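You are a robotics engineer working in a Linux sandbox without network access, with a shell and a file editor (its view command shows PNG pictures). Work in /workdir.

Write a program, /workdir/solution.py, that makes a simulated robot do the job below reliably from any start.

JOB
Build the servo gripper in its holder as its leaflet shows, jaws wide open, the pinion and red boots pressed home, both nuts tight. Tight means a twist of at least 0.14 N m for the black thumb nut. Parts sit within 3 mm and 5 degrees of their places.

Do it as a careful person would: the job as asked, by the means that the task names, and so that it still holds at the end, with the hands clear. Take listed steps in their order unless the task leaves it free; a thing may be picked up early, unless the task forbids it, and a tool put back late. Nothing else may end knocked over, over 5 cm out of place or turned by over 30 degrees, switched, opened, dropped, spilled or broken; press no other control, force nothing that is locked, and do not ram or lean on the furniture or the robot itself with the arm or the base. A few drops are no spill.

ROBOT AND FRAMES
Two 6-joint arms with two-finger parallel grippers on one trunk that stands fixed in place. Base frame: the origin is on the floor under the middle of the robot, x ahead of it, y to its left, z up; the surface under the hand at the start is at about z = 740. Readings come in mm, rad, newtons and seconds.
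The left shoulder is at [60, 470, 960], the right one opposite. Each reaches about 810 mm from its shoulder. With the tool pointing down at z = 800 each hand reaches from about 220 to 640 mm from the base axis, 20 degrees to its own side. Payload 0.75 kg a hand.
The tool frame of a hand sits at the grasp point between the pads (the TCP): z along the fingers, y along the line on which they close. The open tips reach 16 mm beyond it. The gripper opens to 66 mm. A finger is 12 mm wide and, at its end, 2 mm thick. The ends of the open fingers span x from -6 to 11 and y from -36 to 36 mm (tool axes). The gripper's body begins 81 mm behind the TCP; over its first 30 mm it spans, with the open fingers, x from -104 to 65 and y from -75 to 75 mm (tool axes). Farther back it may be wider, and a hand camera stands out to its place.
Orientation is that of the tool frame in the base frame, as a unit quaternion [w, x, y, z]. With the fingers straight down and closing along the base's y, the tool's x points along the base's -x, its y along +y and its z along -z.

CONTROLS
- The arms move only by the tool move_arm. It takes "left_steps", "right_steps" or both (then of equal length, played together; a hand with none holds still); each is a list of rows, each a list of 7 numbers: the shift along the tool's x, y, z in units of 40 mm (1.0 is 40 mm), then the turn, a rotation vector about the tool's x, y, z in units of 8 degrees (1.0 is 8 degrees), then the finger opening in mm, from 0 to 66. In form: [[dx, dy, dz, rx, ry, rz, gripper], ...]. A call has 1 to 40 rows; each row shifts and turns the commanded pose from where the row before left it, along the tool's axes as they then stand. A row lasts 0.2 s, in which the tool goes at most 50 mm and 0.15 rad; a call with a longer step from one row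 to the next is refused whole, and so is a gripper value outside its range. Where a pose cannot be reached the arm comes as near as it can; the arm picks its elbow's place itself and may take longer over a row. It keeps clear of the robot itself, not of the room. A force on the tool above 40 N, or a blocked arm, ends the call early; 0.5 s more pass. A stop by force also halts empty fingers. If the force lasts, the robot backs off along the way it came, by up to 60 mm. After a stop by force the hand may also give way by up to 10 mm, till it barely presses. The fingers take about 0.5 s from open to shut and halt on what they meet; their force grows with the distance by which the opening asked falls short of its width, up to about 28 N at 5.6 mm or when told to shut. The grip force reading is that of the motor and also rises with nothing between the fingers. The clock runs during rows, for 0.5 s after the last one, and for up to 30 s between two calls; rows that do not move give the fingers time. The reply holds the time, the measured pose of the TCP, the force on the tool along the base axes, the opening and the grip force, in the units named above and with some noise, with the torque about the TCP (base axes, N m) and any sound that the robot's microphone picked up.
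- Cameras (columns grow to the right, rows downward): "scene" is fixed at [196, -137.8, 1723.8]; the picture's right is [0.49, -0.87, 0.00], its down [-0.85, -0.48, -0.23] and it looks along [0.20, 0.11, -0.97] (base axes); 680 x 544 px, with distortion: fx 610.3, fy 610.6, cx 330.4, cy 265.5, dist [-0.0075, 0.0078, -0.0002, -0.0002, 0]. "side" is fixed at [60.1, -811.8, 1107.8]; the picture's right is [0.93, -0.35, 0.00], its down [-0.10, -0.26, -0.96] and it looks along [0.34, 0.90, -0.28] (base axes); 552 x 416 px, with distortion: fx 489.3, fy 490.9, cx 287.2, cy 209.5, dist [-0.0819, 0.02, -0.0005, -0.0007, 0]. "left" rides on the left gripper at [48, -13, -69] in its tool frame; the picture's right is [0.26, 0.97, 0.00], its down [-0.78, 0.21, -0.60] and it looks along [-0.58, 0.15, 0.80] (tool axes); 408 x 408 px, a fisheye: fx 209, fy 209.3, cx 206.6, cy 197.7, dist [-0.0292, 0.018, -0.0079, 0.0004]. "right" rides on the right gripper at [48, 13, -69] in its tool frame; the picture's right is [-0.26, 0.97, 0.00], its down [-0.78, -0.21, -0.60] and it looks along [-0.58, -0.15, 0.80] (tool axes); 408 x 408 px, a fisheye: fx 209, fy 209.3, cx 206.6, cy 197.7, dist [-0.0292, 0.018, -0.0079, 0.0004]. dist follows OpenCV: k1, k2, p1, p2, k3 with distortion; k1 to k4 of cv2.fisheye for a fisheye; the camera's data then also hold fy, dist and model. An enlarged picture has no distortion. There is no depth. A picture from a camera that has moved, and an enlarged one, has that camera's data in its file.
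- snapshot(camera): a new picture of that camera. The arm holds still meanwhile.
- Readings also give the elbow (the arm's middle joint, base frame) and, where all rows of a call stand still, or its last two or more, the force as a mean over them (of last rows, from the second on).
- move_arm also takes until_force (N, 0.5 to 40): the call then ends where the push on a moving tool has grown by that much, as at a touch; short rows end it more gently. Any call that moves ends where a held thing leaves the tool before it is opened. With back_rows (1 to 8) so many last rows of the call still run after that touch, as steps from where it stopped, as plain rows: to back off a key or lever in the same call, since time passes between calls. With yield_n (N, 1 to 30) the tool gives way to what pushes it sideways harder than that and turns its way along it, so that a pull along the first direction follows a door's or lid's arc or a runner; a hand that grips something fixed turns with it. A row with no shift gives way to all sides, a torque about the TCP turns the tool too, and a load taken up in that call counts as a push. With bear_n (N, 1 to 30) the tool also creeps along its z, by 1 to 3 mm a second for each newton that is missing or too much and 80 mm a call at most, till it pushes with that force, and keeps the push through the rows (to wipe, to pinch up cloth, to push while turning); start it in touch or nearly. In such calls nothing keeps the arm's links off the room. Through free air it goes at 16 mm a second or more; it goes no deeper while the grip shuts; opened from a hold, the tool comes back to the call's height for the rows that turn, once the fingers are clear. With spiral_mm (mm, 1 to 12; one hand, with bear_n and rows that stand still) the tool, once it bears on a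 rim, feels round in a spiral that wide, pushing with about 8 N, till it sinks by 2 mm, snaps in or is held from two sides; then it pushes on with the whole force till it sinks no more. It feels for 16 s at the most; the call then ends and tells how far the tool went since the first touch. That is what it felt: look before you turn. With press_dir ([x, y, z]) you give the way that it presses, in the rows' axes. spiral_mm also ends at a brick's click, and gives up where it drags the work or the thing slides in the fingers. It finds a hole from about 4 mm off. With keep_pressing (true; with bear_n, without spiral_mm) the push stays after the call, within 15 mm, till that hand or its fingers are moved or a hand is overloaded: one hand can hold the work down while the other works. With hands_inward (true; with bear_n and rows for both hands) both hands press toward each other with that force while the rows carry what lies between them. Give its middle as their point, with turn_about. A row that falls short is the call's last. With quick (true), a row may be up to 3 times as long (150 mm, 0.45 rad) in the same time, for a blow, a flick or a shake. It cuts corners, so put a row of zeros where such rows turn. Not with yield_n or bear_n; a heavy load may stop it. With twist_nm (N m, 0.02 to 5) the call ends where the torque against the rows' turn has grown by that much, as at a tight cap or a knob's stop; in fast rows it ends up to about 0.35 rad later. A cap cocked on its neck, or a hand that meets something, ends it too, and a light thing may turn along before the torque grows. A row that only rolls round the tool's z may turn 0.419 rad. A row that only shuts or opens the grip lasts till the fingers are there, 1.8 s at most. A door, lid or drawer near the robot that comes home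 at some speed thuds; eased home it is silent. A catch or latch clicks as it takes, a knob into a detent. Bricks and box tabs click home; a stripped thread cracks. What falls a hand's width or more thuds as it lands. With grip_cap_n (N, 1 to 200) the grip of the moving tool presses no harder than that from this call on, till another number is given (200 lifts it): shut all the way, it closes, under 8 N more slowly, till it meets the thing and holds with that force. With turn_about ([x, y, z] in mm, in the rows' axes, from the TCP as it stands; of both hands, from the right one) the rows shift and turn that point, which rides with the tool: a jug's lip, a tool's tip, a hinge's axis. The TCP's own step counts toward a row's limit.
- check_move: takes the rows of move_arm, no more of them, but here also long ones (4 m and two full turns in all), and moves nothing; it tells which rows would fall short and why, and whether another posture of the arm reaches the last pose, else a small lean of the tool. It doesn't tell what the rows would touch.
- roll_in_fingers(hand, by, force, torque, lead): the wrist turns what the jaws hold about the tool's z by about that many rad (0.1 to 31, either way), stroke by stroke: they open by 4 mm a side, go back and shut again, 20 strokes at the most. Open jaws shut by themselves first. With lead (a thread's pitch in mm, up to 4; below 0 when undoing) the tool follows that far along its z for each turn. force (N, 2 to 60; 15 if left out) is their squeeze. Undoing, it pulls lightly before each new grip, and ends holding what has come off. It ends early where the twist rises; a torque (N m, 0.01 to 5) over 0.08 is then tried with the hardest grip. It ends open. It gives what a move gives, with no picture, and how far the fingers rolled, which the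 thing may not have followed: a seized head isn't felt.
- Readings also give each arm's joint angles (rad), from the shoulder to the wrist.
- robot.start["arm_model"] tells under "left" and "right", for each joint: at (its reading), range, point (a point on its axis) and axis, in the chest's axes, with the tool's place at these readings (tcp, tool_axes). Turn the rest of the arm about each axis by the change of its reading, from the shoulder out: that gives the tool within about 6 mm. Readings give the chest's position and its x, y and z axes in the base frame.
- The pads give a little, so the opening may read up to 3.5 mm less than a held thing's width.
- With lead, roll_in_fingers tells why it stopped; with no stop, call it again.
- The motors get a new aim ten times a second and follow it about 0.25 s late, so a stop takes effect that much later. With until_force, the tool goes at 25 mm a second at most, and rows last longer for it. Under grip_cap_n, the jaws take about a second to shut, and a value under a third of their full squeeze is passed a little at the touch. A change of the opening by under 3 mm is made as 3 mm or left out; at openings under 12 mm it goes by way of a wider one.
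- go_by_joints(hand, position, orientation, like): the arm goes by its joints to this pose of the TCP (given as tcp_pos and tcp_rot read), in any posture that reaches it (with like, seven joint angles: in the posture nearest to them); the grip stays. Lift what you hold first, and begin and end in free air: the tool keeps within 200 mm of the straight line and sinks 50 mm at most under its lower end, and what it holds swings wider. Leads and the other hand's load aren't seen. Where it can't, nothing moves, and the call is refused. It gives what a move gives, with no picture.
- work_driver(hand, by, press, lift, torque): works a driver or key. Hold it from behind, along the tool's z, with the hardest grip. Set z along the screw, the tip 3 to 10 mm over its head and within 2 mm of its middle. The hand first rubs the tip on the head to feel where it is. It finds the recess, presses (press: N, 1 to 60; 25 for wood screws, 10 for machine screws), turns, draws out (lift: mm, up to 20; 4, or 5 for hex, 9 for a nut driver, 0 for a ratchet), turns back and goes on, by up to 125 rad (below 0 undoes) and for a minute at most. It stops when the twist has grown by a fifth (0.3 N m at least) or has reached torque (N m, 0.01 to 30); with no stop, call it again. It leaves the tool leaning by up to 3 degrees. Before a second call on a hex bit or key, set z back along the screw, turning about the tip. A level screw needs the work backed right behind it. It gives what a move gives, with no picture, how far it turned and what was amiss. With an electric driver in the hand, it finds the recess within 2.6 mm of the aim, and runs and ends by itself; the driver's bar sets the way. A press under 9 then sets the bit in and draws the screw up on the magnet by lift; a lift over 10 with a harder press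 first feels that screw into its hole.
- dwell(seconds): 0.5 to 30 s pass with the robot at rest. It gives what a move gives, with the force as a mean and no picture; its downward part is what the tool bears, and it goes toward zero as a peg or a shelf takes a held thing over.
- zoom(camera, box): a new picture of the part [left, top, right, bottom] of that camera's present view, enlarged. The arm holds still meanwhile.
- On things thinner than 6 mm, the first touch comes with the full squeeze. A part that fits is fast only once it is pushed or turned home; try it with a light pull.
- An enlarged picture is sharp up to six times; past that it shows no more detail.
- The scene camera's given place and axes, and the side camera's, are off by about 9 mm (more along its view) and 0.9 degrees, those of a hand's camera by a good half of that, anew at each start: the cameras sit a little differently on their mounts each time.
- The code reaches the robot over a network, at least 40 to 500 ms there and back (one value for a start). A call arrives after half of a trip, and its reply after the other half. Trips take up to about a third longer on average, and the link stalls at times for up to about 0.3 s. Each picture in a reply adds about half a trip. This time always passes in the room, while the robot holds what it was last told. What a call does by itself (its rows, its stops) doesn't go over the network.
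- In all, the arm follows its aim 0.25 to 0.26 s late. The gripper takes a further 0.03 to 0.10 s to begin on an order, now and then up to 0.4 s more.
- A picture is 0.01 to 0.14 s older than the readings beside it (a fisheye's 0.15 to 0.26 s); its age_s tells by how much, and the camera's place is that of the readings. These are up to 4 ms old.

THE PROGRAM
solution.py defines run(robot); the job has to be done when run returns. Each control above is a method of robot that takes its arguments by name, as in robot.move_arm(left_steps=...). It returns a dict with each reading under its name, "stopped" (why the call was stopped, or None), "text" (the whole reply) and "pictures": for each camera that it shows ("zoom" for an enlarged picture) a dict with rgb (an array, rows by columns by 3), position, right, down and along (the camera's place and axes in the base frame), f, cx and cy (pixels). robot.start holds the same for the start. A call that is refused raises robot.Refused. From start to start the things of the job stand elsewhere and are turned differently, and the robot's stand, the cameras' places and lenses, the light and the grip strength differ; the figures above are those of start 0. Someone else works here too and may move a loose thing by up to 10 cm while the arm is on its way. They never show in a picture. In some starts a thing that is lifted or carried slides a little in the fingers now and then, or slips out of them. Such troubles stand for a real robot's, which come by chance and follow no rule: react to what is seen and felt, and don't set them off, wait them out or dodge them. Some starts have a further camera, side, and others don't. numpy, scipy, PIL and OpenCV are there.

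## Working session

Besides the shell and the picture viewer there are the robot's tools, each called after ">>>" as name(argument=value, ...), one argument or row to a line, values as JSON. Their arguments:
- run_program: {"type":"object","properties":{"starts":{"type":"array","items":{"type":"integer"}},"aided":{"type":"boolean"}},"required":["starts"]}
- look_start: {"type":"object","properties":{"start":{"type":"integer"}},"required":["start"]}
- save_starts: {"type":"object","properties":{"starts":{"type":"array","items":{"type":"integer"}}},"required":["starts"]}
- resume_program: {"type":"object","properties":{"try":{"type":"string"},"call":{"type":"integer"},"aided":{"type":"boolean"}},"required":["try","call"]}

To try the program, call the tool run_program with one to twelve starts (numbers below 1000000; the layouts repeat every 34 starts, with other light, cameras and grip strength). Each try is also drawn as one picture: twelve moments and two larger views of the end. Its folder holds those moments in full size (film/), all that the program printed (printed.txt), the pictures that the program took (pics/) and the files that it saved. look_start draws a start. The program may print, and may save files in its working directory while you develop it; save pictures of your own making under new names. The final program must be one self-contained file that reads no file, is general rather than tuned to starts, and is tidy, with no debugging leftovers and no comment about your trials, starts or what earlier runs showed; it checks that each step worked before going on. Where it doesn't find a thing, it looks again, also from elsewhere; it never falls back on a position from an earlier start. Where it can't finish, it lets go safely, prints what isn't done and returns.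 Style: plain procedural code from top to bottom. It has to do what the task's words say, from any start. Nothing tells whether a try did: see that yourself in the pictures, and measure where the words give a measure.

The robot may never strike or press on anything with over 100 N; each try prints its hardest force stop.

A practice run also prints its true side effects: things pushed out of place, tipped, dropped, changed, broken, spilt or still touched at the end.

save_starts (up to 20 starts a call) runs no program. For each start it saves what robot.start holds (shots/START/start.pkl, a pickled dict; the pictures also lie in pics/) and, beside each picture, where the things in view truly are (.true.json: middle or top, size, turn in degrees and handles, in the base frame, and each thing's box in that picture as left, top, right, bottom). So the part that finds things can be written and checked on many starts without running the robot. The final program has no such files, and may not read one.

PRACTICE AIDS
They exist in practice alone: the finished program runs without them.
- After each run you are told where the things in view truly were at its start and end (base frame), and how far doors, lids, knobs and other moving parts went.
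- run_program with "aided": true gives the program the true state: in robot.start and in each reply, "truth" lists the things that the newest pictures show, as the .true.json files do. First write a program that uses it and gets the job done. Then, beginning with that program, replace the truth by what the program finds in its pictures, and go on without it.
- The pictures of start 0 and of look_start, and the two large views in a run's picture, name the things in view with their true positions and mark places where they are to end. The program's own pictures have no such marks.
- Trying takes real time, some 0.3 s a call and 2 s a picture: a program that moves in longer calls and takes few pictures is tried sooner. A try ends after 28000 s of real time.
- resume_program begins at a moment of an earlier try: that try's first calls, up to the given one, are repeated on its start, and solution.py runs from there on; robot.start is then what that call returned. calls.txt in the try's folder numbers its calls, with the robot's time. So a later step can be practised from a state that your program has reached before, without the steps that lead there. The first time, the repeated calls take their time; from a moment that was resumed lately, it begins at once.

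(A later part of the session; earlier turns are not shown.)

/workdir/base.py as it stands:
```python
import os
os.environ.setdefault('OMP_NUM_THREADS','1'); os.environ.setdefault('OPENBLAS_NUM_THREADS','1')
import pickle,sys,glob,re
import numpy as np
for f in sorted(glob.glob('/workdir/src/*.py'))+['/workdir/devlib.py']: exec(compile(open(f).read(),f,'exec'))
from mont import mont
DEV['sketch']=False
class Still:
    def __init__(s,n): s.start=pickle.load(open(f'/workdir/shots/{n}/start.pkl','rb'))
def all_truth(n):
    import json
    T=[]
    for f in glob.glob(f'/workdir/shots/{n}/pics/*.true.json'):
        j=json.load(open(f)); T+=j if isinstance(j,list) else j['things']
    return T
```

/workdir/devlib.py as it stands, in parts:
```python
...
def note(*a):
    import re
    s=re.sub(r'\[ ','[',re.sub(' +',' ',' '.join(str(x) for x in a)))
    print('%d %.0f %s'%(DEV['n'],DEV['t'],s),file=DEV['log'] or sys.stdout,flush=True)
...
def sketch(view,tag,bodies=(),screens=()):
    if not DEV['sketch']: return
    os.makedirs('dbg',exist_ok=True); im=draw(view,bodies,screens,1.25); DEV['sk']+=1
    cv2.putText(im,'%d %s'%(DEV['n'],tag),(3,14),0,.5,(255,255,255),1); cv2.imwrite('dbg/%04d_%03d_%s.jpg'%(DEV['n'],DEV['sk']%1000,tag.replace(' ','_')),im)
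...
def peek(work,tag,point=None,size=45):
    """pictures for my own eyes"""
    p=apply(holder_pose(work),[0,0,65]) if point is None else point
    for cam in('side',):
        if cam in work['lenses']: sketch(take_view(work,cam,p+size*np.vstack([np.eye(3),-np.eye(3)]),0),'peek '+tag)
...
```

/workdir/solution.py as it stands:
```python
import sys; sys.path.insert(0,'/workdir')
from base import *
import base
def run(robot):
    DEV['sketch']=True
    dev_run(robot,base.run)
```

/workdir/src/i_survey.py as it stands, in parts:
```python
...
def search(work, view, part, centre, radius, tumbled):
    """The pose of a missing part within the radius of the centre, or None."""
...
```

```bash
cd /workdir; cat src/k_steps.py
```

```text
# ---------------------------------------------------------------------------
# Building in
# ---------------------------------------------------------------------------

JAW_OPEN, BOOT_HEIGHT = 39.6, 29.6

# The leaflet's steps in their order, with each part's seat in the housing's frame.
STEPS = [("servo", shift(10, 0, 7.7)), ("plate", shift(0, 0, 45)), ("pinion", shift(0, 0, 45.5)),
         ("rack", shift(JAW_OPEN, 0, 49)), ("rack", turn_z(np.pi) @ shift(JAW_OPEN, 0, 49)), ("cover", shift(0, 0, 57)),
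         ("nut", shift(0, STUD_Y, 65)), ("nut", shift(0, -STUD_Y, 65)),
         ("boot", shift(JAW_OPEN, 0, 49 + BOOT_HEIGHT)), ("boot", turn_z(np.pi) @ shift(JAW_OPEN, 0, 49 + BOOT_HEIGHT))]

# For each kind: how high over its seat it first touches, how far it has to sink from there to be in,
# and how high it may stand once it is let go.
ENTRY = {"servo": 25.5, "plate": 28, "pinion": 4.5, "rack": 9, "cover": 16, "nut": 8, "boot": 20.5}
ENTERED = {kind: 4.2 for kind in ENTRY} | {"pinion": 2.6}
STANDS_HIGH = {kind: 2.8 for kind in ENTRY} | {"pinion": 4.5, "nut": 9.5, "boot": 14}

# For each kind: how truly it has to be aimed in mm, and how far from its middle that still counts.
FITS = {"servo": (0.3, 20), "plate": (0.25, 33), "pinion": (0.25, 12), "rack": (0.3, 35), "cover": (0.25, 33),
        "nut": (0.25, 0), "boot": (0.5, 10)}
OFFSETS = [(0, 0), (0, 0), (0.8, 0), (-0.8, 0), (0, 0.8), (0, -0.8), (1.1, 1.1), (-1.1, -1.1), (1.1, -1.1), (-1.1, 1.1)]


def over_seat(work, arm, seat, height):
    return carrying_to(arm, lifted(holder_pose(work) @ seat, height))


def seat_miss(work, arm, seat):
    """How the held part lies against its seat, along the holder's axes."""
    pose = inverse(holder_pose(work)) @ true_tool(work, arm) @ arm["in hand"]
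    return np.concatenate([pose[:3, 3] - seat[:3, 3], to_six(pose @ inverse(seat))[3:]])


def look_at_built(work, camera, part, heights=(0,)):
    """How a part that was built in lies against its seat, along the seat's axes, or None if it is not seen there."""
    kind, pose = part["kind"], holder_pose(work) @ part["seat"]
    slides = 12 if kind in ("rack", "boot") else 2
    view = take_view(work, camera, swept(apply(pose, SHAPES[kind]["corners"]), heights), 6 + slides)
    to_camera = inverse(true_camera(work, view))
    screens = hand_screens(work, view) + placed(to_camera @ holder_pose(work), built_bodies(work, but=part))
    pivot = to_camera @ pose
    starts = [about(pivot, shift(along, 0, height)) for height in heights for along in ((0, -6, 6) if slides > 2 else (0,))]
    fit = locate(view, [(SHAPES[kind], pivot)], pivot, spread([slides, 1.0, 1.5 + max(heights)], 2), screens, starts, 4)
    note("built", kind, camera, "found %.2f n %d" % (fit["found"], fit["count"]), six(from_six(fit["six"])))  #D
    sketch(view, "built", [(SHAPES[kind], fit["motion"] @ pivot)], screens)  #D
    return fit["six"] if fit["found"] > EDGES_NEEDED[kind] and fit["count"] > 20 else None


def look_at_seated(work, camera, part):
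    """Like look_at_built, for a part that may still stand high."""
    look_at_housing(work, camera)
    return look_at_built(work, camera, part, np.arange(0, STANDS_HIGH[part["kind"]], 3.5))


def is_seated(kind, off):
    """Whether a part that lies so far off its seat is in it, if not yet pressed or screwed home or slid open."""
    if off is None:
        return False
    along = 14 if kind in ("rack", "boot") else 2.8
    turned = abs(off[5]) if SYMMETRY[kind] <= 2 else 0
    return (abs(off[0]) < along and abs(off[1]) < 2.8 and -4 < off[2] < STANDS_HIGH[kind]
            and max(np.hypot(*off[3:5]), turned) < (9 if kind in ("nut", "boot") else 4.5) * DEG)


def jaw_parts(work, seat):
    """The rack and the boot that are built in on the seat's side."""
    return [part for part in work["parts"] if part["state"] == "built" and part["kind"] in ("rack", "boot")
            and part["seat"][0, 3] * seat[0, 3] > 0]


def jaw_place(work, camera, seat):
    """Look how far out the jaw on the seat's side has slid, and keep that in mind. Gives how far, or None."""
    parts = sorted(jaw_parts(work, seat), key=lambda part: part["kind"])
    off = look_at_built(work, camera, parts[0])
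    if not is_seated(parts[0]["kind"], off):
        return None
    place = min(abs((parts[0]["seat"] @ from_six(off))[0, 3]), JAW_OPEN + 1.2)
    for part in parts:
        part["seat"] = shift(np.sign(seat[0, 3]) * place - part["seat"][0, 3], 0, 0) @ part["seat"]
    return place


def find_jaw(work, seat):
    """Like jaw_place, from the scene camera and else from a hand."""
    make_room(work)
    look_at_housing(work, "scene")
    place = jaw_place(work, "scene", seat)
    for swing in (0, 40, -40):
        camera = go_and_look(work, (holder_pose(work) @ seat)[:3, 3], swing, 100) if place is None else None
        if camera:
            look_at_housing(work, camera)
            place = jaw_place(work, camera, seat)
    return place


def seat_now(work, kind, seat):
    """A boot's seat goes with its rack."""
    if kind != "boot":
        return seat
    return shift(jaw_parts(work, seat)[0]["seat"][0, 3] - seat[0, 3], 0, 0) @ seat


def look_again(work, arm, seat, mm, degrees):
    """Look at the held part and at where it is to go. Tells whether it is still held so that it can go there."""
    seen = look_in_hand(work, arm, mm, degrees)
    look_at_housing(work, arm["hand"])
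    return seen and hold_for(work, arm, holder_pose(work) @ seat)[0] < 29


def bring_over(work, arm, seat):
    """Bring the held part close over its seat. Gives the seat, turned as the hand needs it, or None if it can't go in."""
    kind, (cost, pose) = arm["holds"]["kind"], hold_for(work, arm, holder_pose(work) @ seat)
    if cost > 29:
        return None
    angles = stroke_range(work, arm, pose, arm["grasp"]) if kind == "nut" else []
    seat = inverse(holder_pose(work)) @ pose @ turn_z(angles[len(angles) // 4] if len(angles) else 0)
    travel(work, arm, over_seat(work, arm, seat, ENTRY[kind] + 22))
    if not look_again(work, arm, seat, 2.5, 4):
        return None
    if kind == "boot":
        jaw_place(work, arm["hand"], seat)
        seat = seat_now(work, kind, seat)
    sink(work, arm, over_seat(work, arm, seat, ENTRY[kind]), (11,), arm["in hand"][:3, 3])
    return seat if look_again(work, arm, seat, 0.6, 1) else None


def peck(work, arm, seat, offset):
    """One try to get the held part started in its seat, so far off the seat's axis. Tells whether it went in."""
    kind, point = arm["holds"]["kind"], arm["in hand"][:3, 3]
    pose = over_seat(work, arm, shift(*offset, 0) @ seat, ENTRY[kind])
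    take_aim(work, arm, pose, point, *FITS[kind])
    arm["bound"] = True
    for depth in (3.5, 6.0, None):
        if depth:
            swing_by(work, arm, miss(work, arm, pose, point)[0][2] - depth, point)
        else:
            rub(work, arm, pose, point, FITS[kind][1])
        note("peck", offset, depth, six(from_six(seat_miss(work, arm, lifted(seat, ENTRY[kind])))), arm["force"].round())  #D
        if miss(work, arm, pose, point)[0][2] > ENTERED[kind]:
            return True
    return kind == "nut"


def slide_down(work, arm, seat):
    """Lower a part that has gone in for as far as it slides. Gives its height over the seat."""
    kind, point = arm["holds"]["kind"], arm["in hand"][:3, 3]
    height, stalls = seat_miss(work, arm, seat)[2], 0
    while height > 0.3 and stalls < 3:
        before = height
        nudge(work, arm, over_seat(work, arm, seat, max(height - 6, -3.5)), point)
        height = seat_miss(work, arm, seat)[2]
        note("slid", six(from_six(seat_miss(work, arm, seat))), arm["force"].round())  #D
        if before - height < 1.5 and height < (6 if kind == "boot" else 2.5):
            break
        if before - height < 1.5:
            rub(work, arm, over_seat(work, arm, seat, 0), point, FITS[kind][1], 4.0)
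            height, stalls = seat_miss(work, arm, seat)[2], stalls + 1
            note("rubbed", six(from_six(seat_miss(work, arm, seat))), arm["force"].round())  #D
    return height


def draw_out(work, arm, seat):
    """Lift the held part clear of its seat again."""
    kind, point = arm["holds"]["kind"], arm["in hand"][:3, 3]
    ease_off(work, arm)
    for up in np.arange(seat_miss(work, arm, seat)[2] + 6, ENTRY[kind], 6):
        nudge(work, arm, over_seat(work, arm, seat, up), point)
    swing_by(work, arm, ENTRY[kind] + 5 - seat_miss(work, arm, seat)[2], point)
    arm["bound"] = False


def lower_in(work, arm, seat):
    """Get the held part into its seat. Tells whether it went down far enough."""
    kind = arm["holds"]["kind"]
    for offset in OFFSETS:
        sink(work, arm, over_seat(work, arm, seat, ENTRY[kind]), (5,), arm["in hand"][:3, 3])
        entered = peck(work, arm, seat, offset)
        housing_touched(work)
        peek(work, "peck")  #D
        if entered:
            look_again(work, arm, seat, 0.6, 1.5)
            off = seat_miss(work, arm, seat)
            if np.hypot(*off[:2]) < 3 and kind == "nut" or kind != "nut" and slide_down(work, arm, seat) < STANDS_HIGH[kind]:
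                return True
        draw_out(work, arm, seat)
        if not look_again(work, arm, seat, 1.0, 3):
            break
    return False


def press_till_snap(work, arm, point, forces):
    """Press harder and harder till a snap is heard."""
    for newtons in forces:
        if "snap" in work["heard"] or press_down(work, arm, newtons, point):
            break
        note("pressed", newtons, apply(inverse(holder_pose(work)) @ true_tool(work, arm), point).round(1), arm["force"], repr(work["heard"]))  #D
    return "snap" in work["heard"]


def push_outward(work, arm, tool, seat):
    """Slide the jaw that the fingers hold against its end stop. The tool's pose is that for a jaw at JAW_OPEN."""
    for beyond in (1.5, 3.5):
        nudge(work, arm, shift(holder_pose(work)[:3, 0] * np.sign(seat[0, 3]) * beyond) @ tool)
        note("opened out", apply(inverse(holder_pose(work)), -miss(work, arm, tool)[0] + holder_pose(work)[:3, 3]).round(1), arm["force"].round())  #D


def wide_open(seat):
    """The seat of a rack or a boot with its jaw wide open."""
    return shift(np.sign(seat[0, 3]) * JAW_OPEN - seat[0, 3], 0, 0) @ seat


def build_in(work, arm, seat):
    """Put the held part into its seat and let go of it. If it does not go in, the hand keeps it."""
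    part = arm["holds"]
    kind, seat = part["kind"], bring_over(work, arm, seat)
    work["heard"] = ""
    if seat is None or not lower_in(work, arm, seat @ shift(-1.2 * (kind == "rack"), 0, 0)):
        return
    if kind in ("pinion", "boot"):
        press_till_snap(work, arm, arm["in hand"][:3, 3], (8, 12, 16) if kind == "pinion" else (7,))
        ease_off(work, arm)
    if kind in ("rack", "boot"):
        seat = wide_open(seat)
        push_outward(work, arm, over_seat(work, arm, seat, seat_miss(work, arm, seat)[2] - 1), seat)
    if kind == "nut":
        start_thread(work, arm, seat)
    let_go(work, arm, max(arm["width"], arm["grasp"]["width"] - 1))
    part.update(state="built", seat=seat, home="snap" in work["heard"], pose=holder_pose(work) @ seat)
    peek(work, "let go")  #D
    if not is_seated(kind, look_at_seated(work, arm["hand"], part)):
        lose(part)


def push_home(work, part):
    """Press a part that stands on its seat home with the shut fingertips. Tells whether it is home."""
    pose = holder_pose(work) @ part["seat"]
    top, own = pose @ shift(0, 0, SHAPES[part["kind"]]["high"][2]), (SHAPES[part["kind"]], lifted(pose, -2))
    grasps = grasps_in(np.eye(4), [(0, 0, 0, heading, 0, 0) for heading in range(0, 360, 20)], np.arange(0, 51, 10))
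    choices = [(posture_cost(arm, top @ grasp["pose"]) + 3 * grasp["cost"], arm, grasp) for arm in work["arms"].values() for grasp in grasps]
    choices.sort(key=lambda choice: choice[0])
    _, arm, grasp = min(choices[:40], key=lambda choice: choice[0] + crowding_cost(
        work, obstacles(work, but=part), own, top @ choice[2]["pose"], 0))
    make_room(work, arm)
    travel(work, arm, lifted(top @ grasp["pose"], 38), 0)
    off = look_at_seated(work, arm["hand"], part)
    off = np.zeros(6) if off is None else off
    tool = holder_pose(work) @ part["seat"] @ shift(off[0], 0, SHAPES[part["kind"]]["high"][2]) @ grasp["pose"]
    height, work["heard"] = max(off[2], 0), ""
    sink(work, arm, tool, (height + 14, height + 5))
    arm["bound"] = True
    sink(work, arm, tool, np.arange(height, -3, -3))
    press_till_snap(work, arm, TIP, (10, 15, 20, 24, 28, 31))
    height = -miss(work, arm, tool)[0][2]
    peek(work, "pushed")  #D
    ease_off(work, arm)
    arm["bound"] = False
    housing_touched(work)
    glide(work, arm, within_reach(arm, lifted(tool, 35)), 8.0)
    note("pushed", height, repr(work["heard"]), truth(part["kind"]))  #D
    return "snap" in work["heard"] or height < 0.8


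def open_jaw(work, part):
    """Take a jaw by its post or its boot and slide it wide open."""
    holds = list(itertools.product(work["arms"].values(), GRASPS[part["kind"]]))
    costs = hold_costs(work, part, holder_pose(work) @ part["seat"], APPROACH_GAP - 1, ("build",)) + [grasp["cost"] for _, grasp in holds]
    if costs.min() == np.inf:
        return
    arm, grasp = holds[np.argmin(costs)]
    pose = best_hold(work, arm, part["kind"], holder_pose(work) @ part["seat"], grasp, obstacles(work, but=part), APPROACH_GAP - 1)[1]
    in_seat = inverse(holder_pose(work) @ part["seat"]) @ pose @ grasp["pose"]
    make_room(work, arm)
    travel(work, arm, lifted(pose @ grasp["pose"], LOOK_HEIGHT), min(grasp["width"] + 2 * APPROACH_GAP, WIDE_OPEN))
    look_at_housing(work, arm["hand"])
    jaw_place(work, arm["hand"], part["seat"])
    if sink(work, arm, holder_pose(work) @ part["seat"] @ in_seat, (24, 14, 5, 0)):
        arm["bound"] = True
        grip(work, arm, part["kind"])
        push_outward(work, arm, holder_pose(work) @ wide_open(part["seat"]) @ in_seat, part["seat"])
        housing_touched(work)
    let_go(work, arm, grasp["width"])


def keep_open(work, part):
    """See to it that a jaw is wide open. Tells whether it is."""
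    for tries_left in (2, 1, 0):
        place = find_jaw(work, part["seat"])
        note("jaw", place, truth("rack"), truth("holder"))  #D
        if place is None or place > JAW_OPEN - (0.8 if tries_left == 2 else 1.5):
            return place is not None
        if tries_left:
            open_jaw(work, part)
    return False
```

```bash
cd /workdir; cat src/l_nuts.py src/m_run.py
```

```text
# ---------------------------------------------------------------------------
# Running a nut down. The studs lie too far off for a hand that points straight
# down, so the leaning hand swings about the stud's axis, stroke by stroke.
# ---------------------------------------------------------------------------

PITCH, STROKE_STEP, STROKE_GAP = 1.0, 7.5 * DEG, 4.5
TIGHT_TWIST = 0.14


def stroke_runs(work, arm, pose, grasp, count):
    """Of so many clockwise steps of a nut's pose, the unbroken runs over which the grasp works."""
    nut = (SHAPES["nut"], pose)
    bodies = [body for body in obstacles(work) if body[0] is not nut[0] or np.linalg.norm((body[1] - pose)[:2, 3]) > 10]
    angles = -np.arange(count) * STROKE_STEP
    tools = np.array([pose @ turn_z(angle) @ grasp["pose"] for angle in angles])
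    costs, joints, runs = posture_cost(arm, tools), joints_for(arm, tools), [[]]
    for k, angle in enumerate(angles):
        works = costs[k] < 6 and crowding_cost(work, bodies, nut, tools[k], grasp["width"] + 2 * STROKE_GAP) < 6
        if not works or k and np.abs(joints[k] - joints[k - 1]).max() > 0.35:
            runs.append([])
        if works:
            runs[-1].append(angle)
    return runs


def stroke_range(work, arm, pose, grasp):
    return np.array(max(stroke_runs(work, arm, pose, grasp, 96), key=len))


def best_stroke(work, pose):
    """The arm, the grasp and the turns for the widest strokes, up to about half a turn."""
    grasps = grasps_in(np.eye(4), HOLDS["nut"], np.arange(0, 61, 10))
    choices = [(arm, grasp, stroke_range(work, arm, pose, grasp)) for arm in work["arms"].values() for grasp in grasps]
    note([(a["hand"][0], round(np.arccos(-g["pose"][2, 2]) / DEG), len(r) * 7.5) for a, g, r in choices if len(r)])  #D
    arm, grasp, angles = max(choices, key=lambda choice: min(len(choice[2]), 30) - 3 * choice[1]["cost"] - 99 * (len(choice[2]) < 4))
    return arm, grasp, angles[max(len(angles) - 25, 0) // 2:][:25]


def stroke_path(arm, pose, grasp, angles):
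    """Joint angles for the hand to follow the nut through these turns, down its thread."""
    return np.array([reachable_joints(arm, lifted(pose, (angle - angles[0]) * PITCH / (2 * np.pi)) @ turn_z(angle) @ grasp["pose"])
                     for angle in angles])


def start_thread(work, arm, seat):
    """Turn the nut that has just been set on its stud as far as the hand goes."""
    pose = holder_pose(work) @ lifted(seat, seat_miss(work, arm, seat)[2] - 3)
    angles = np.array(stroke_runs(work, arm, lifted(pose, 3), arm["grasp"], 30)[0] or [0, -STROKE_STEP])
    note("start thread", angles[[0, -1]] / DEG, truth("nut"))  #D
    follow(work, arm, stroke_path(arm, pose, {"pose": inverse(arm["in hand"])}, angles))
    note("started", arm["force"].round(), arm["torque"], truth("nut"))  #D


def feel_stroke(work, arm, path, step, idle=None):
    """Follow a stroke so many rows at a time. Gives the twist after each piece, and whether the nut was firm.

    It is firm when the twist exceeds that of the idle stroke, or when the fingers walk off it.
    """
    twists = []
    for first in range(1, len(path), step):
        piece = path[first:first + step]
        stopped = follow(work, arm, piece)
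        twists.append(arm["torque"][2])
        walked = np.linalg.norm(miss(work, arm, tool_pose(arm, piece[-1]))[0][:2])
        note("  piece", "%.2f idle %.2f walked %.1f" % (twists[-1], -9 if idle is None else idle[len(twists) - 1], walked), arm["opening"], arm["force"].round(), [t[1] for t in truth("nut")], [t[3][0] for t in truth("nut")])  #D
        if idle is not None and (stopped or walked > 4 or twists[-1] - idle[len(twists) - 1] > TIGHT_TWIST):
            return twists, True
    return twists, False


def tighten(work, part, firm_strokes):
    """Turn a nut down till so many strokes in a row have found it firm. Tells whether it is tight on its seat."""
    arm, grasp, angles = best_stroke(work, holder_pose(work) @ part["seat"])
    if len(angles) < 4:
        return False
    opening, drop = grasp["width"] + 2 * STROKE_GAP, (angles[0] - angles[-1]) * PITCH / (2 * np.pi)

    def nut_pose(height):
        return holder_pose(work) @ lifted(part["seat"], height)

    def tool_at(height, angle):
        return nut_pose(height) @ turn_z(angle) @ grasp["pose"]

    make_room(work, arm)
    travel(work, arm, tool_at(34, angles[0]), opening)
    look_at_housing(work, arm["hand"])
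    height = part["height"]
    note("tighten", arm["hand"], describe(grasp), angles[[0, -1]] / DEG, height)  #D
    sink(work, arm, tool_at(height, angles[0]), (12, 4, 0))
    idle, firm, turned = None, 0, 0.0
    while firm < firm_strokes and turned < part["height"] + 3.5:
        for _ in range(3):
            if np.abs(miss(work, arm, tool_at(height, angles[0]))[0]).max() < 1.6:
                break
            nudge(work, arm, tool_at(height, angles[0]))
        near_seat = height < 2.0
        if near_seat and idle is None:
            idle = feel_stroke(work, arm, stroke_path(arm, nut_pose(height), grasp, angles), 4)[0]
            reached = len(angles) - 1
        else:
            arm["bound"] = True
            if not -4.5 < grip(work, arm, "nut") - grasp["width"] < 1.5:
                break
            level = height - miss(work, arm, tool_at(height, angles[0]))[0][2] - 1.5
            path = stroke_path(arm, nut_pose(level), grasp, angles)
            twists, is_firm = feel_stroke(work, arm, path, 4 if near_seat else len(path), idle)
            reached = min(4 * len(twists), len(angles) - 1) if near_seat else len(angles) - 1
            firm = firm + 1 if is_firm else 0
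            turned += drop * max(reached / (len(angles) - 1), 0.3)
            height = max(height - drop * reached / (len(angles) - 1), 0)
            set_grip(work, arm, opening)
            arm["bound"] = False
        if firm < firm_strokes:
            if np.abs(miss(work, arm, tool_at(height, angles[reached]))[0][:2]).max() > 2.5:
                nudge(work, arm, tool_at(height, angles[reached]))
            follow(work, arm, stroke_path(arm, nut_pose(height), grasp, angles)[reached - 1::-1])
            note("back", miss(work, arm, tool_at(height, angles[0]))[0].round(1), arm["force"].round(), [t[1] for t in truth("nut")])  #D
    let_go(work, arm, grasp["width"] + 1)
    housing_touched(work)
    off = look_at_seated(work, arm["hand"], part)
    peek(work, "tightened")  #D
    part["height"] = height if off is None else max(off[2], 0)
    if not is_seated("nut", off) and firm < firm_strokes:
        lose(part)
    return firm >= firm_strokes and part["height"] < 2.5
# ---------------------------------------------------------------------------
# The job
# ---------------------------------------------------------------------------

TRIES_PER_STEP = 12


def set_up(work):
    """Find the holder and learn each arm's offsets. Tells whether that worked."""
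    if not any(find_holder(work) for _ in range(3)):
        return False
    return all(any(calibrate(work, arm) for _ in range(2)) for arm in work["arms"].values())


def move_part(work, parts, seat, detour=False):
    """Take the handiest of the parts, and build it in or set it down on its way there."""
    plans = [(plan(work, part, holder_pose(work) @ seat, detour), part) for part in parts]
    plans = [(*choice, part) for choice, part in plans if choice]
    if not plans:
        for part in parts:
            lose(part)
        return
    _, arm, grasp, spot, part = min(plans, key=lambda choice: choice[0])
    try:
        if not pick_up(work, arm, part, grasp):
            note("PICK FAILED", part["kind"], truth(part["kind"]))  #D
            part["failed"].append((arm, grasp["pose"]))
        elif spot is not None:
            set_down(work, arm, spot)
        else:
            build_in(work, arm, seat)
            if part["state"] != "built":
                note("BUILD FAILED", part["kind"], part["state"], truth(part["kind"]))  #D
                part["failed"].append((arm, grasp["pose"]))
    except Slipped:
        note("SLIPPED", part["kind"], arm["opening"], truth(part["kind"]))  #D
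        housing_touched(work)
    free_hands(work)


def part_in(work, kind, seat):
    """The part that is in the seat, or None. One that has dropped into it counts as built in."""
    for part in work["parts"]:
        if part["kind"] == kind and part["state"] == "loose" and part["pose"] is not None:
            if is_seated(kind, apart(kind, holder_pose(work) @ seat, part["pose"])):
                part.update(state="built", seat=seat, home=False)
        if part["kind"] == kind and part["state"] == "built" and np.linalg.norm((part["seat"] - seat)[:2, 3]) < 20:
            return part
    return None


def make_fast(work, part):
    """Press or screw a seated part home, or slide its jaw open. Tells whether it is as it should be."""
    if part["kind"] in ("pinion", "boot") and not part["home"]:
        part["home"] = push_home(work, part)
        return part["home"]
    if part["kind"] == "nut":
        return tighten(work, part, 3)
    return part["kind"] != "rack" or keep_open(work, part)


def do_step(work, kind, seat):
    """One step of the leaflet. Tells whether it is done."""
    for attempt in range(TRIES_PER_STEP):
        if part_in(work, kind, seat) is None:
            picture = survey(work)
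            if attempt == 0:
                work["before"] = picture
            if kind == "boot":
                find_jaw(work, seat)
            check_survey(work, DEV["truth"]) if attempt == 0 and kind == "servo" else None  #D
        seat = seat_now(work, kind, seat)
        if part_in(work, kind, seat) is None:
            move_part(work, [part for part in work["parts"] if part["kind"] == kind and part["state"] == "loose"
                             and part["pose"] is not None], seat)
        part = part_in(work, kind, seat)
        if part is not None and make_fast(work, part):
            return True
    return False


def built(work, kind):
    return [part for part in work["parts"] if part["kind"] == kind and part["state"] == "built"]


def build(work):
    """Follow the leaflet. Gives what is not done, or None."""
    if not set_up(work):
        return "nothing is built: the holder was not found, or the hands' cameras could not make it out"
    for number, (kind, seat) in enumerate(STEPS):
        if not do_step(work, kind, seat):
            return "not built in: " + ", ".join(kind for kind, _ in STEPS[number:])
        note("STEP", kind, truth(kind), truth("holder"))  #D
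        checkpoint(work, "done " + kind)  #D
        if kind == "nut" and len(built(work, "nut")) == 2:
            first = min(built(work, "nut"), key=lambda part: np.linalg.norm(part["seat"][:3, 3] - STEPS[number - 1][1][:3, 3]))
            if not any(tighten(work, first, 2) for _ in range(2)):
                return "a nut is not tight, and the boots are not on"
    if not all([keep_open(work, part) for part in built(work, "boot")]):
        return "a jaw is not wide open"
    return None


def run(robot):
    work = start_work(robot)
    work["parts"] = [{"kind": kind, "state": "loose", "pose": None, "last": None, "failed": [], "height": 6.0}
                     for kind, _ in STEPS]
    try:
        undone = build(work)
    except robot.Refused as refusal:
        undone = "stopped, since the robot refused a move: %s" % refusal
    free_hands(work)
    make_room(work)
    print(undone or "The gripper is built.")
```

```bash
cd /workdir; cat > build.py <<'EOF'
"""src/*.py -> final.py (no development lines)"""
import glob,re,sys
parts=[]
for f in sorted(glob.glob('/workdir/src/*.py')):
    s=''.join(l for l in open(f) if not l.rstrip().endswith('#D'))
    parts.append(s.strip('\n'))
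s='\n\n\n'.join(parts)+'\n'
open('/workdir/final.py','w').write(s)
compile(s,'final.py','exec')
for w in ('note(','sketch(','peek(','truth','DEV','pickle','open(','checkpoint'):
    for i,l in enumerate(s.split('\n')):
        if re.search(r'(?<![\w_])'+re.escape(w),l): print('LEFT',i+1,l)
print(len(s.split('\n')),'lines; over 120:',sum(len(l)>120 for l in s.split('\n')))
EOF
python build.py; python -m pyflakes final.py 2>&1 | head; cp solution.py dev_solution.py
grep -E "^(59[0-9]|6[0-9][0-9]) " runs/028_start3/log.txt | grep -v SHORT | cut -c1-260 | head -60
```

```text
2414 lines; over 120: 49
python3.13: No module named pyflakes
592 857 refine left found 0.54 n 264 surprise 1.5 [-0.3 0.5 0.4 -0. 0.2 -0.6]
593 857 built nut left found 0.44 n 94 [-1.2 -1.7 0.1 -0.7 0.4 0. ]
594 857 STEP nut [([304.0, 151.0, 748.0], -122.0, 0, [740.0, 756.0]), ([568.0, 95.0, 814.0], -127.0, 0, [806.0, 822.0])] [([535.0, 95.0, 778.0], -91.0, 0, [744.0, 813.0])]
594 857 CHECKPOINT done nut cpu 66
597 861 refine scene found 0.59 n 505 surprise 0.6 [-0.3 0.2 0. -0. 0. -0.2]
597 861 fixtures [array([-231., 60.]), array([208., -98.])]
597 861 plan nut part inf seat 0.1 direct inf best inf left build at [0. 0. 8.] z [0. 0. -1.] x [-1. 0. -0.] None
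599 861 refine scene found 0.59 n 506 surprise 0.1 [-0.1 0. 0. 0. 0. -0. ]
599 861 candidates nut [('0.48', array([719., 155.]))]
600 861 examine nut True [('1.40', array([713.5, 170.4, 748.4, 8.9, 68.6, -13.1])), ('1.05', array([719. , 139.6, 757.7, -143.2, 9.1, 89.9])), ('0.90', array([718.8, 137.9, 757. , -141.8, 30.7, 92.5]))]
604 872 cross nut 2 [('2.16', array([701.1, 164.4, 770.9, 14. , 64.7, -10.9])), ('1.70', array([705. , 166. , 768. , 15.3, 61.2, -23.6])), ('1.66', array([709.1, 134.8, 766.3, -139.6, 7.4, 90.5]))] [([304.0, 151.0, 748.0], -122.0, 0, [740.0, 756.0]), ([568.0, 
604 872 fixtures [array([-231., 60.]), array([208., -98.])]
604 872 plan nut part inf seat 0.1 direct inf best inf left build at [0. 0. 8.] z [0. 0. -1.] x [-1. 0. -0.] None
607 878 refine scene found 0.59 n 505 surprise 0.0 [-0. 0. 0. -0. 0. 0.]
607 878 candidates nut [('0.53', array([721., 157.]))]
608 878 examine nut True [('1.39', array([713.6, 170.4, 748.5, 9.5, 67.3, -13.7])), ('1.06', array([718.9, 139. , 757.5, -143.2, 9.1, 90.2])), ('0.92', array([718.6, 137.2, 757.1, -142.1, 30.6, 92.3]))]
613 889 cross nut 2 [('2.29', array([701.4, 163.7, 770. , 11.5, 62.2, -13.3])), ('1.66', array([701.3, 139.9, 760. , 2.3, 59.7, -8.3])), ('1.63', array([713.5, 137.1, 760. , -141.1, 7.6, 90.5]))] [([304.0, 151.0, 748.0], -122.0, 0, [740.0, 756.0]), ([568.0, 95
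613 889 fixtures [array([-232., 60.]), array([208., -98.])]
613 889 plan nut part inf seat 0.1 direct inf best inf left build at [0. 0. 8.] z [0. 0. -1.] x [-1. 0. -0.] None
616 896 refine scene found 0.59 n 505 surprise 0.1 [-0. 0. 0. -0. 0. 0.]
616 896 candidates nut [('0.52', array([721., 157.]))]
617 896 examine nut True [('1.39', array([713.6, 170.4, 748.5, 9.5, 67.3, -13.7])), ('1.06', array([718.9, 139. , 757.5, -143.2, 9.1, 89.9])), ('0.90', array([718.6, 137.1, 757. , -142.2, 30.8, 91.8]))]
621 906 cross nut 2 [('2.13', array([701. , 164. , 770.7, 11.1, 64.4, -12.6])), ('1.62', array([713.4, 137.3, 759.8, -140.1, 4.5, 90. ])), ('1.49', array([715.4, 134.9, 766.3, -141.7, 32.9, 95.8]))] [([304.0, 151.0, 748.0], -122.0, 0, [740.0, 756.0]), ([568.0,
621 906 fixtures [array([-232., 60.]), array([208., -98.])]
621 906 plan nut part inf seat 0.1 direct inf best inf left build at [0. 0. 8.] z [0. 0. -1.] x [-1. 0. -0.] None
624 913 refine scene found 0.59 n 505 surprise 0.2 [0. -0. 0. -0. 0. 0.]
624 913 candidates nut [('0.52', array([721., 157.]))]
625 913 examine nut True [('1.39', array([713.6, 170.4, 748.5, 9.5, 67.3, -13.7])), ('1.05', array([719. , 139.5, 757.7, -143.2, 9.2, 89.9])), ('0.91', array([718.6, 137.1, 757.1, -142. , 30.6, 92.3]))]
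630 924 cross nut 2 [('2.31', array([701.6, 163.9, 770. , 12.2, 62.4, -12.5])), ('1.65', array([708.9, 154.8, 777. , -71.4, 60. , 85.7])), ('1.63', array([698.8, 137.2, 774.5, 9.3, 64.8, 6.2]))] [([304.0, 151.0, 748.0], -122.0, 0, [740.0, 756.0]), ([568.0, 95.
630 924 fixtures [array([-232., 60.]), array([208., -98.])]
630 924 plan nut part inf seat 0.1 direct inf best inf left build at [0. 0. 8.] z [0. 0. -1.] x [-1. 0. -0.] None
633 930 refine scene found 0.59 n 505 surprise 0.3 [0. -0. 0. 0. 0. 0.1]
633 930 candidates nut [('0.51', array([721., 157.]))]
634 930 examine nut True [('1.39', array([713.6, 170.4, 748.5, 9.5, 67.3, -13.7])), ('1.31', array([719. , 137.7, 756.2, -140.5, 19.4, 95.2])), ('0.78', array([714.8, 142.3, 755.7, 0. , -171. , -9.7]))]
638 941 cross nut 2 [('2.15', array([707.8, 166.7, 764.1, 10.8, 65.9, -12.5])), ('1.98', array([714.1, 135.7, 759.6, -137.9, 16. , 95.3])), ('1.63', array([711.7, 139.2, 760.2, -150.6, 0. , 91.6]))] [([304.0, 151.0, 748.0], -122.0, 0, [740.0, 756.0]), ([568.0,
638 941 fixtures [array([-231., 60.]), array([208., -98.])]
638 941 plan nut part inf seat 0.1 direct inf best inf left build at [0. 0. 8.] z [0. 0. -1.] x [-1. 0. -0.] None
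641 947 refine scene found 0.60 n 505 surprise 0.2 [0. -0. 0. -0. 0. 0.1]
641 947 candidates nut [('0.44', array([719., 158.]))]
642 947 examine nut True [('1.37', array([713.7, 171.7, 748.7, 9.1, 68.2, -13.2])), ('1.03', array([718.9, 139.1, 757.4, -143.3, 9. , 90.2])), ('0.85', array([718.8, 137.5, 757.2, -144.2, 30.2, 91.6]))]
646 957 cross nut 2 [('2.11', array([700.8, 164.4, 771.4, 14.2, 64. , -10.5])), ('1.65', array([709.3, 135.1, 766.2, -140.1, 8.4, 91. ])), ('1.54', array([699. , 144.8, 772. , 48.3, 119.8, -19.6]))] [([304.0, 151.0, 748.0], -122.0, 0, [740.0, 756.0]), ([568.0,
646 957 fixtures [array([-231., 60.]), array([208., -98.])]
646 957 plan nut part inf seat 0.1 direct inf best inf left build at [0. 0. 8.] z [0. 0. -1.] x [-1. 0. -0.] None
649 964 refine scene found 0.59 n 505 surprise 0.2 [0. -0. -0. -0. 0. 0.1]
649 964 candidates nut [('0.53', array([721., 157.]))]
650 964 examine nut True [('1.39', array([713.6, 170.4, 748.5, 9.5, 67.3, -13.7])), ('1.30', array([719. , 137.7, 756.2, -140.5, 19.4, 95.2])), ('0.83', array([702.1, 146. , 755.1, 21.7, 104.7, -12.8]))]
655 975 cross nut 2 [('2.15', array([701.3, 163.7, 770.7, 10.7, 64.8, -13.6])), ('1.82', array([707.5, 138.5, 766.6, -150.8, 3.2, 93.1])), ('1.80', array([714.7, 136. , 758.2, -142.1, 19.4, 93.9]))] [([304.0, 151.0, 748.0], -122.0, 0, [740.0, 756.0]), ([568.0,
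655 975 fixtures [array([-231., 60.]), array([208., -98.])]
655 975 plan nut part inf seat 0.1 direct inf best inf left build at [0. 0. 8.] z [0. 0. -1.] x [-1. 0. -0.] None
658 982 refine scene found 0.59 n 505 surprise 0.3 [0. -0. -0. 0. 0. 0.1]
658 982 candidates nut [('0.51', array([721., 157.]))]
659 982 examine nut True [('1.39', array([713.6, 170.4, 748.5, 9.5, 67.4, -13.7])), ('1.04', array([719. , 139.5, 757.7, -143.2, 9.1, 89.9])), ('0.99', array([718.9, 137.4, 755.5, -136.6, 27.1, 98.5]))]
663 992 cross nut 2 [('2.21', array([706.5, 165.1, 766. , 11.9, 61.7, -12.7])), ('1.61', array([713.5, 137.4, 760.3, -141. , 3.1, 90.7])), ('1.60', array([714.8, 135.8, 758.8, -136.5, 27.9, 100.3]))] [([304.0, 151.0, 748.0], -122.0, 0, [740.0, 756.0]), ([568.0
663 992 fixtures [array([-231., 60.]), array([208., -98.])]
663 992 plan nut part inf seat 0.1 direct inf best inf left build at [0. 0. 8.] z [0. 0. -1.] x [-1. 0. -0.] None
666 998 refine scene found 0.59 n 505 surprise 0.2 [0. -0. -0. 0. 0. 0.1]
666 998 candidates nut [('0.43', array([721., 157.]))]
667 998 examine nut True [('1.39', array([713.6, 170.4, 748.5, 9.5, 67.3, -13.7])), ('1.06', array([718.9, 139. , 757.6, -143.3, 9.1, 90. ])), ('0.97', array([718.9, 137.4, 755.4, -136.6, 27.1, 98.6]))]
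671 1009 cross nut 2 [('2.15', array([708.4, 167.6, 763.8, 11.4, 66.2, -12.2])), ('1.73', array([717.4, 136.4, 764.3, -156. , 42.4, 58.4])), ('1.62', array([713. , 137.6, 760.6, -141.3, 7.1, 90.1]))] [([304.0, 151.0, 748.0], -122.0, 0, [740.0, 756.0]), ([568.0
671 1009 fixtures [array([-231., 60.]), array([208., -98.])]
```

```bash
cd /workdir; grep -nE "nut" runs/028_start3/log.txt | grep -v -E "SHORT|piece|back " | cut -c1-230 | head -40; ls runs/028_start3/ runs/028_start3/dbg | head -60
```

```text
40:45 70 candidates nut [('0.80', array([450., 82.])), ('0.48', array([475., -254.])), ('0.43', array([439., -253.])), ('0.32', array([261., -139.]))]
41:46 70 examine nut False [('1.91', array([449.5, 80.9, 740.1, 0. , 0. , 0. ]))]
42:46 70 candidates nut [('0.48', array([475., -254.])), ('0.43', array([439., -253.])), ('0.32', array([261., -139.])), ('0.32', array([721., 164.]))]
43:47 70 examine nut False [('0.80', array([475.7, -255.7, 739.9, -0. , 0. , -0. ]))]
44:48 70 examine nut False [('0.71', array([437.7, -255.7, 739.9, 0. , -0. , 0. ]))]
45:49 70 examine nut False [('0.33', array([261.5, -153.8, 740. , 0. , 0. , -0. ]))]
47:51 83 candidates nut [('0.37', array([746., 148.])), ('0.00', array([610., 62.]))]
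48:52 83 examine nut True [('1.08', array([726.2, 140.5, 749.5, 71.1, 61.9, -78.1])), ('0.95', array([722.6, 138.6, 745.3, 9.4, 57.7, -24. ])), ('0.93', array([727.7, 131.2, 758.7, -136.2, 102.7, 24.3]))]
49:56 90 cross nut 2 [('2.11', array([696.4, 141.4, 764.6, 15.1, 46.7, -9.4])), ('1.98', array([714.4, 143.6, 757.5, 69.9, 69.1, -79.2])), ('1.79', array([724.2, 135.5, 762. , -10. , -164.3, -4.1]))] [([304.0, 151.0, 748.0], -122.
64:69 117 SURVEY nut [-2.5 3.9 -0. ] 3.0
65:69 117 SURVEY nut [249.6 62.2 22. ] -7.0
379:409 532 plan nut part 0.0 seat 0.4 direct 0.4 best 0.4 left build at [0. 0. 10.] z [0.42 0. -0.91] x [0.91 0. 0.42] None
380:409 532 plan nut part inf seat 0.4 direct inf best inf left build at [0. 0. 8.] z [0. 0. -1.] x [-1. 0. -0.] None
383:411 542 part nut True [0.7 -0.7 0. 0. 0. 0. ]
388:416 547 part nut True [-0.1 0.1 0. 0. 0. 0. ]
416:450 588 built nut left found 0.44 n 69 [-0.1 -0. 5. 0.2 -0.3 -0. ]
500:593 857 built nut left found 0.44 n 94 [-1.2 -1.7 0.1 -0.7 0.4 0. ]
501:594 857 STEP nut [([304.0, 151.0, 748.0], -122.0, 0, [740.0, 756.0]), ([568.0, 95.0, 814.0], -127.0, 0, [806.0, 822.0])] [([535.0, 95.0, 778.0], -91.0, 0, [744.0, 813.0])]
502:594 857 CHECKPOINT done nut cpu 66
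505:597 861 plan nut part inf seat 0.1 direct inf best inf left build at [0. 0. 8.] z [0. 0. -1.] x [-1. 0. -0.] None
507:599 861 candidates nut [('0.48', array([719., 155.]))]
508:600 861 examine nut True [('1.40', array([713.5, 170.4, 748.4, 8.9, 68.6, -13.1])), ('1.05', array([719. , 139.6, 757.7, -143.2, 9.1, 89.9])), ('0.90', array([718.8, 137.9, 757. , -141.8, 30.7, 92.5]))]
510:604 872 cross nut 2 [('2.16', array([701.1, 164.4, 770.9, 14. , 64.7, -10.9])), ('1.70', array([705. , 166. , 768. , 15.3, 61.2, -23.6])), ('1.66', array([709.1, 134.8, 766.3, -139.6, 7.4, 90.5]))] [([304.0, 151.0, 748.0], -12
512:604 872 plan nut part inf seat 0.1 direct inf best inf left build at [0. 0. 8.] z [0. 0. -1.] x [-1. 0. -0.] None
514:607 878 candidates nut [('0.53', array([721., 157.]))]
515:608 878 examine nut True [('1.39', array([713.6, 170.4, 748.5, 9.5, 67.3, -13.7])), ('1.06', array([718.9, 139. , 757.5, -143.2, 9.1, 90.2])), ('0.92', array([718.6, 137.2, 757.1, -142.1, 30.6, 92.3]))]
517:613 889 cross nut 2 [('2.29', array([701.4, 163.7, 770. , 11.5, 62.2, -13.3])), ('1.66', array([701.3, 139.9, 760. , 2.3, 59.7, -8.3])), ('1.63', array([713.5, 137.1, 760. , -141.1, 7.6, 90.5]))] [([304.0, 151.0, 748.0], -122.
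519:613 889 plan nut part inf seat 0.1 direct inf best inf left build at [0. 0. 8.] z [0. 0. -1.] x [-1. 0. -0.] None
521:616 896 candidates nut [('0.52', array([721., 157.]))]
522:617 896 examine nut True [('1.39', array([713.6, 170.4, 748.5, 9.5, 67.3, -13.7])), ('1.06', array([718.9, 139. , 757.5, -143.2, 9.1, 89.9])), ('0.90', array([718.6, 137.1, 757. , -142.2, 30.8, 91.8]))]
524:621 906 cross nut 2 [('2.13', array([701. , 164. , 770.7, 11.1, 64.4, -12.6])), ('1.62', array([713.4, 137.3, 759.8, -140.1, 4.5, 90. ])), ('1.49', array([715.4, 134.9, 766.3, -141.7, 32.9, 95.8]))] [([304.0, 151.0, 748.0], -1
526:621 906 plan nut part inf seat 0.1 direct inf best inf left build at [0. 0. 8.] z [0. 0. -1.] x [-1. 0. -0.] None
528:624 913 candidates nut [('0.52', array([721., 157.]))]
529:625 913 examine nut True [('1.39', array([713.6, 170.4, 748.5, 9.5, 67.3, -13.7])), ('1.05', array([719. , 139.5, 757.7, -143.2, 9.2, 89.9])), ('0.91', array([718.6, 137.1, 757.1, -142. , 30.6, 92.3]))]
531:630 924 cross nut 2 [('2.31', array([701.6, 163.9, 770. , 12.2, 62.4, -12.5])), ('1.65', array([708.9, 154.8, 777. , -71.4, 60. , 85.7])), ('1.63', array([698.8, 137.2, 774.5, 9.3, 64.8, 6.2]))] [([304.0, 151.0, 748.0], -122.0
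533:630 924 plan nut part inf seat 0.1 direct inf best inf left build at [0. 0. 8.] z [0. 0. -1.] x [-1. 0. -0.] None
535:633 930 candidates nut [('0.51', array([721., 157.]))]
536:634 930 examine nut True [('1.39', array([713.6, 170.4, 748.5, 9.5, 67.3, -13.7])), ('1.31', array([719. , 137.7, 756.2, -140.5, 19.4, 95.2])), ('0.78', array([714.8, 142.3, 755.7, 0. , -171. , -9.7]))]
538:638 941 cross nut 2 [('2.15', array([707.8, 166.7, 764.1, 10.8, 65.9, -12.5])), ('1.98', array([714.1, 135.7, 759.6, -137.9, 16. , 95.3])), ('1.63', array([711.7, 139.2, 760.2, -150.6, 0. , 91.6]))] [([304.0, 151.0, 748.0], -1
540:638 941 plan nut part inf seat 0.1 direct inf best inf left build at [0. 0. 8.] z [0. 0. -1.] x [-1. 0. -0.] None
runs/028_start3/:
calls.txt
dbg
film
film.png
log.txt
pics
printed.txt
rec.pkl
solution.py
state_117.pkl
state_196.pkl
state_236.pkl
state_288.pkl
state_360.pkl
state_406.pkl
state_594.pkl

runs/028_start3/dbg:
0004_001_examine_holder_1.77.jpg
0005_002_refine.jpg
0007_003_refine.jpg
0008_004_refine.jpg
0010_005_refine.jpg
0012_006_refine.jpg
0014_007_refine.jpg
0016_008_refine.jpg
0018_009_refine.jpg
0021_010_refine.jpg
0022_011_refine.jpg
0024_012_refine.jpg
0026_013_refine.jpg
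0028_014_refine.jpg
0030_015_refine.jpg
0032_016_refine.jpg
0035_017_refine.jpg
0036_018_examine_servo_0.98.jpg
0037_019_examine_servo_1.86.jpg
0038_020_examine_plate_2.02.jpg
0039_021_examine_pinion_1.77.jpg
0040_022_examine_rack_1.84.jpg
0041_023_examine_rack_1.74.jpg
0042_024_examine_rack_1.74.jpg
0043_025_examine_rack_0.59.jpg
0044_026_examine_rack_0.62.jpg
0045_027_examine_cover_2.07.jpg
0046_028_examine_nut_1.91.jpg
0047_029_examine_nut_0.80.jpg
0048_030_examine_nut_0.71.jpg
0049_031_examine_nut_0.33.jpg
0052_032_examine_nut_1.08.jpg
0056_033_cross_nut_2.11.jpg
0056_034_cross_nut_2.11.jpg
0056_035_cross_nut_2.11.jpg
0058_036_examine_boot_1.79.jpg
0059_037_examine_boot_1.90.jpg
0063_038_cross_boot_3.65.jpg
0063_039_cross_boot_3.65.jpg
0063_040_cross_boot_3.65.jpg
0065_041_examine_boot_1.78.jpg
```

```bash
cd /workdir; sed -n 38,66p runs/028_start3/log.txt | cut -c1-200; ls runs/028_start3/pics | sed -n 1,30p; cat mont.py
```

```text
44 70 candidates cover [('0.80', array([370., 247.])), ('0.30', array([464., -172.])), ('0.26', array([639., -102.])), ('0.26', array([354., -101.]))]
45 70 examine cover False [('2.07', array([368.3, 245.3, 741.1, 0.1, -0. , 55.7])), ('0.83', array([368.4, 245.4, 740.1, 0. , -0. , 82.1])), ('0.54', array([366.4, 244.2, 740. , 0. , 0. , 20.8]))]
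45 70 candidates nut [('0.80', array([450., 82.])), ('0.48', array([475., -254.])), ('0.43', array([439., -253.])), ('0.32', array([261., -139.]))]
46 70 examine nut False [('1.91', array([449.5, 80.9, 740.1, 0. , 0. , 0. ]))]
46 70 candidates nut [('0.48', array([475., -254.])), ('0.43', array([439., -253.])), ('0.32', array([261., -139.])), ('0.32', array([721., 164.]))]
47 70 examine nut False [('0.80', array([475.7, -255.7, 739.9, -0. , 0. , -0. ]))]
48 70 examine nut False [('0.71', array([437.7, -255.7, 739.9, 0. , -0. , 0. ]))]
49 70 examine nut False [('0.33', array([261.5, -153.8, 740. , 0. , 0. , -0. ]))]
50 83 TRAVEL SHORT None (array([2.47, -3.05, 13.31]), array([-0.02, -0.02, 0. ]))
51 83 candidates nut [('0.37', array([746., 148.])), ('0.00', array([610., 62.]))]
52 83 examine nut True [('1.08', array([726.2, 140.5, 749.5, 71.1, 61.9, -78.1])), ('0.95', array([722.6, 138.6, 745.3, 9.4, 57.7, -24. ])), ('0.93', array([727.7, 131.2, 758.7, -136.2, 102.7, 24.3]))
56 90 cross nut 2 [('2.11', array([696.4, 141.4, 764.6, 15.1, 46.7, -9.4])), ('1.98', array([714.4, 143.6, 757.5, 69.9, 69.1, -79.2])), ('1.79', array([724.2, 135.5, 762. , -10. , -164.3, -4.1]))] [([
56 90 candidates boot [('0.71', array([419., 169.])), ('0.71', array([510., 240.])), ('0.16', array([329., -196.])), ('0.00', array([625., -30.]))]
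58 97 examine boot False [('1.79', array([416.9, 155.6, 750.4, -73. , -66.7, -73.1])), ('1.71', array([419. , 179.1, 750.8, 65.5, -71.7, 65.4])), ('1.54', array([406.7, 168.1, 749.3, 125. , -5.4, 124.
59 97 examine boot False [('1.90', array([497.5, 238.1, 750. , 125.9, -2.8, 126.1])), ('1.62', array([521.1, 237. , 750.4, -1.9, -90.1, -2. ])), ('1.39', array([509.4, 250.3, 749.2, 67.4, -70.6, 67.5]
63 105 cross boot 2 [('3.65', array([497.7, 237.9, 748.7, 125.8, -2.5, 126. ])), ('3.05', array([520.3, 237.9, 748.7, -1.3, -89.4, -1.9])), ('2.60', array([510.1, 250.9, 748.2, 66.7, -72.8, 69.6]))] [
63 105 candidates boot [('0.71', array([419., 169.])), ('0.16', array([329., -196.])), ('0.00', array([625., -30.])), ('0.00', array([662., 162.]))]
65 109 examine boot False [('1.78', array([416.9, 155.6, 750.4, -73. , -66.7, -73.1])), ('1.71', array([419. , 179.1, 750.8, 65.5, -71.7, 65.4])), ('1.44', array([429.4, 166.2, 749.2, -4. , -89.9, -4.
69 117 cross boot 2 [('3.86', array([416.6, 156.6, 749.3, -72.8, -66.8, -73.1])), ('2.92', array([418.7, 180.3, 749.3, 66.1, -71.9, 65.5])), ('2.58', array([431.4, 164.5, 745.6, -5. , -89.3, -3.9]))] 
69 117 fixtures [array([-230., 60.]), array([209., -99.])]
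69 117 SURVEY servo [-3.1 3.3 -0.3] -0.2
69 117 SURVEY plate [-2.8 3.9 -0. ] 0.2
69 117 SURVEY pinion [-2.9 3.1 -0. ] -0.2
69 117 SURVEY rack [-2.5 3.5 -0. ] 0.2
69 117 SURVEY rack [-1.9 3.1 -0. ] -0.6
69 117 SURVEY cover [-2.7 3.3 -0. ] -0.3
69 117 SURVEY nut [-2.5 3.9 -0. ] 3.0
69 117 SURVEY nut [249.6 62.2 22. ] -7.0
69 117 SURVEY boot [-3.3 3.4 -0.2] 0.5
000_left.json
000_left.png
000_right.json
000_right.png
000_scene.json
000_scene.png
000_side.json
000_side.png
004_zoom.json
004_zoom.png
005_zoom.json
005_zoom.png
006_zoom.json
006_zoom.png
009_zoom.json
009_zoom.png
010_zoom.json
010_zoom.png
012_zoom.json
012_zoom.png
015_zoom.json
015_zoom.png
017_zoom.json
017_zoom.png
020_zoom.json
020_zoom.png
022_zoom.json
022_zoom.png
026_zoom.json
026_zoom.png
import sys, cv2, numpy as np
def mont(ims, cols, out, w=None):
    ims=[cv2.imread(i) if isinstance(i,str) else i for i in ims]
    if w: ims=[cv2.resize(i,(w,int(round(i.shape[0]*w/i.shape[1]))),interpolation=cv2.INTER_AREA if w<i.shape[1] else cv2.INTER_CUBIC) for i in ims]
    H=max(i.shape[0] for i in ims); W=max(i.shape[1] for i in ims)
    rows=(len(ims)+cols-1)//cols
    o=np.zeros((rows*H,cols*W,3),np.uint8)
    for k,i in enumerate(ims):
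        o[k//cols*H:k//cols*H+i.shape[0],k%cols*W:k%cols*W+i.shape[1]]=i
    cv2.imwrite(out,o)
if __name__=='__main__':
    mont(sys.argv[4:],int(sys.argv[2]),sys.argv[1],int(sys.argv[3]))
```

```bash
cd /workdir; python mont.py v/a.png 2 680 runs/028_start3/pics/000_scene.png runs/028_start3/pics/037_zoom.png; ls runs/028_start3/pics | sed -n 31,60p | tr '\n' ' '
```

```text
027_zoom.json 027_zoom.png 030_zoom.json 030_zoom.png 032_zoom.json 032_zoom.png 035_zoom.json 035_zoom.png 037_zoom.json 037_zoom.png 040_zoom.json 040_zoom.png 043_zoom.json 043_zoom.png 044_zoom.json 044_zoom.png 045_zoom.json 045_zoom.png 046_zoom.json 046_zoom.png 047_zoom.json 047_zoom.png 048_zoom.json 048_zoom.png 049_zoom.json 049_zoom.png 050_zoom.json 050_zoom.png 051_zoom.json 051_zoom.png 
```

```bash
cd /workdir; python mont.py v/a.png 2 760 runs/028_start3/pics/000_scene.png runs/028_start3/pics/035_zoom.png
```

```text
(no output)
```

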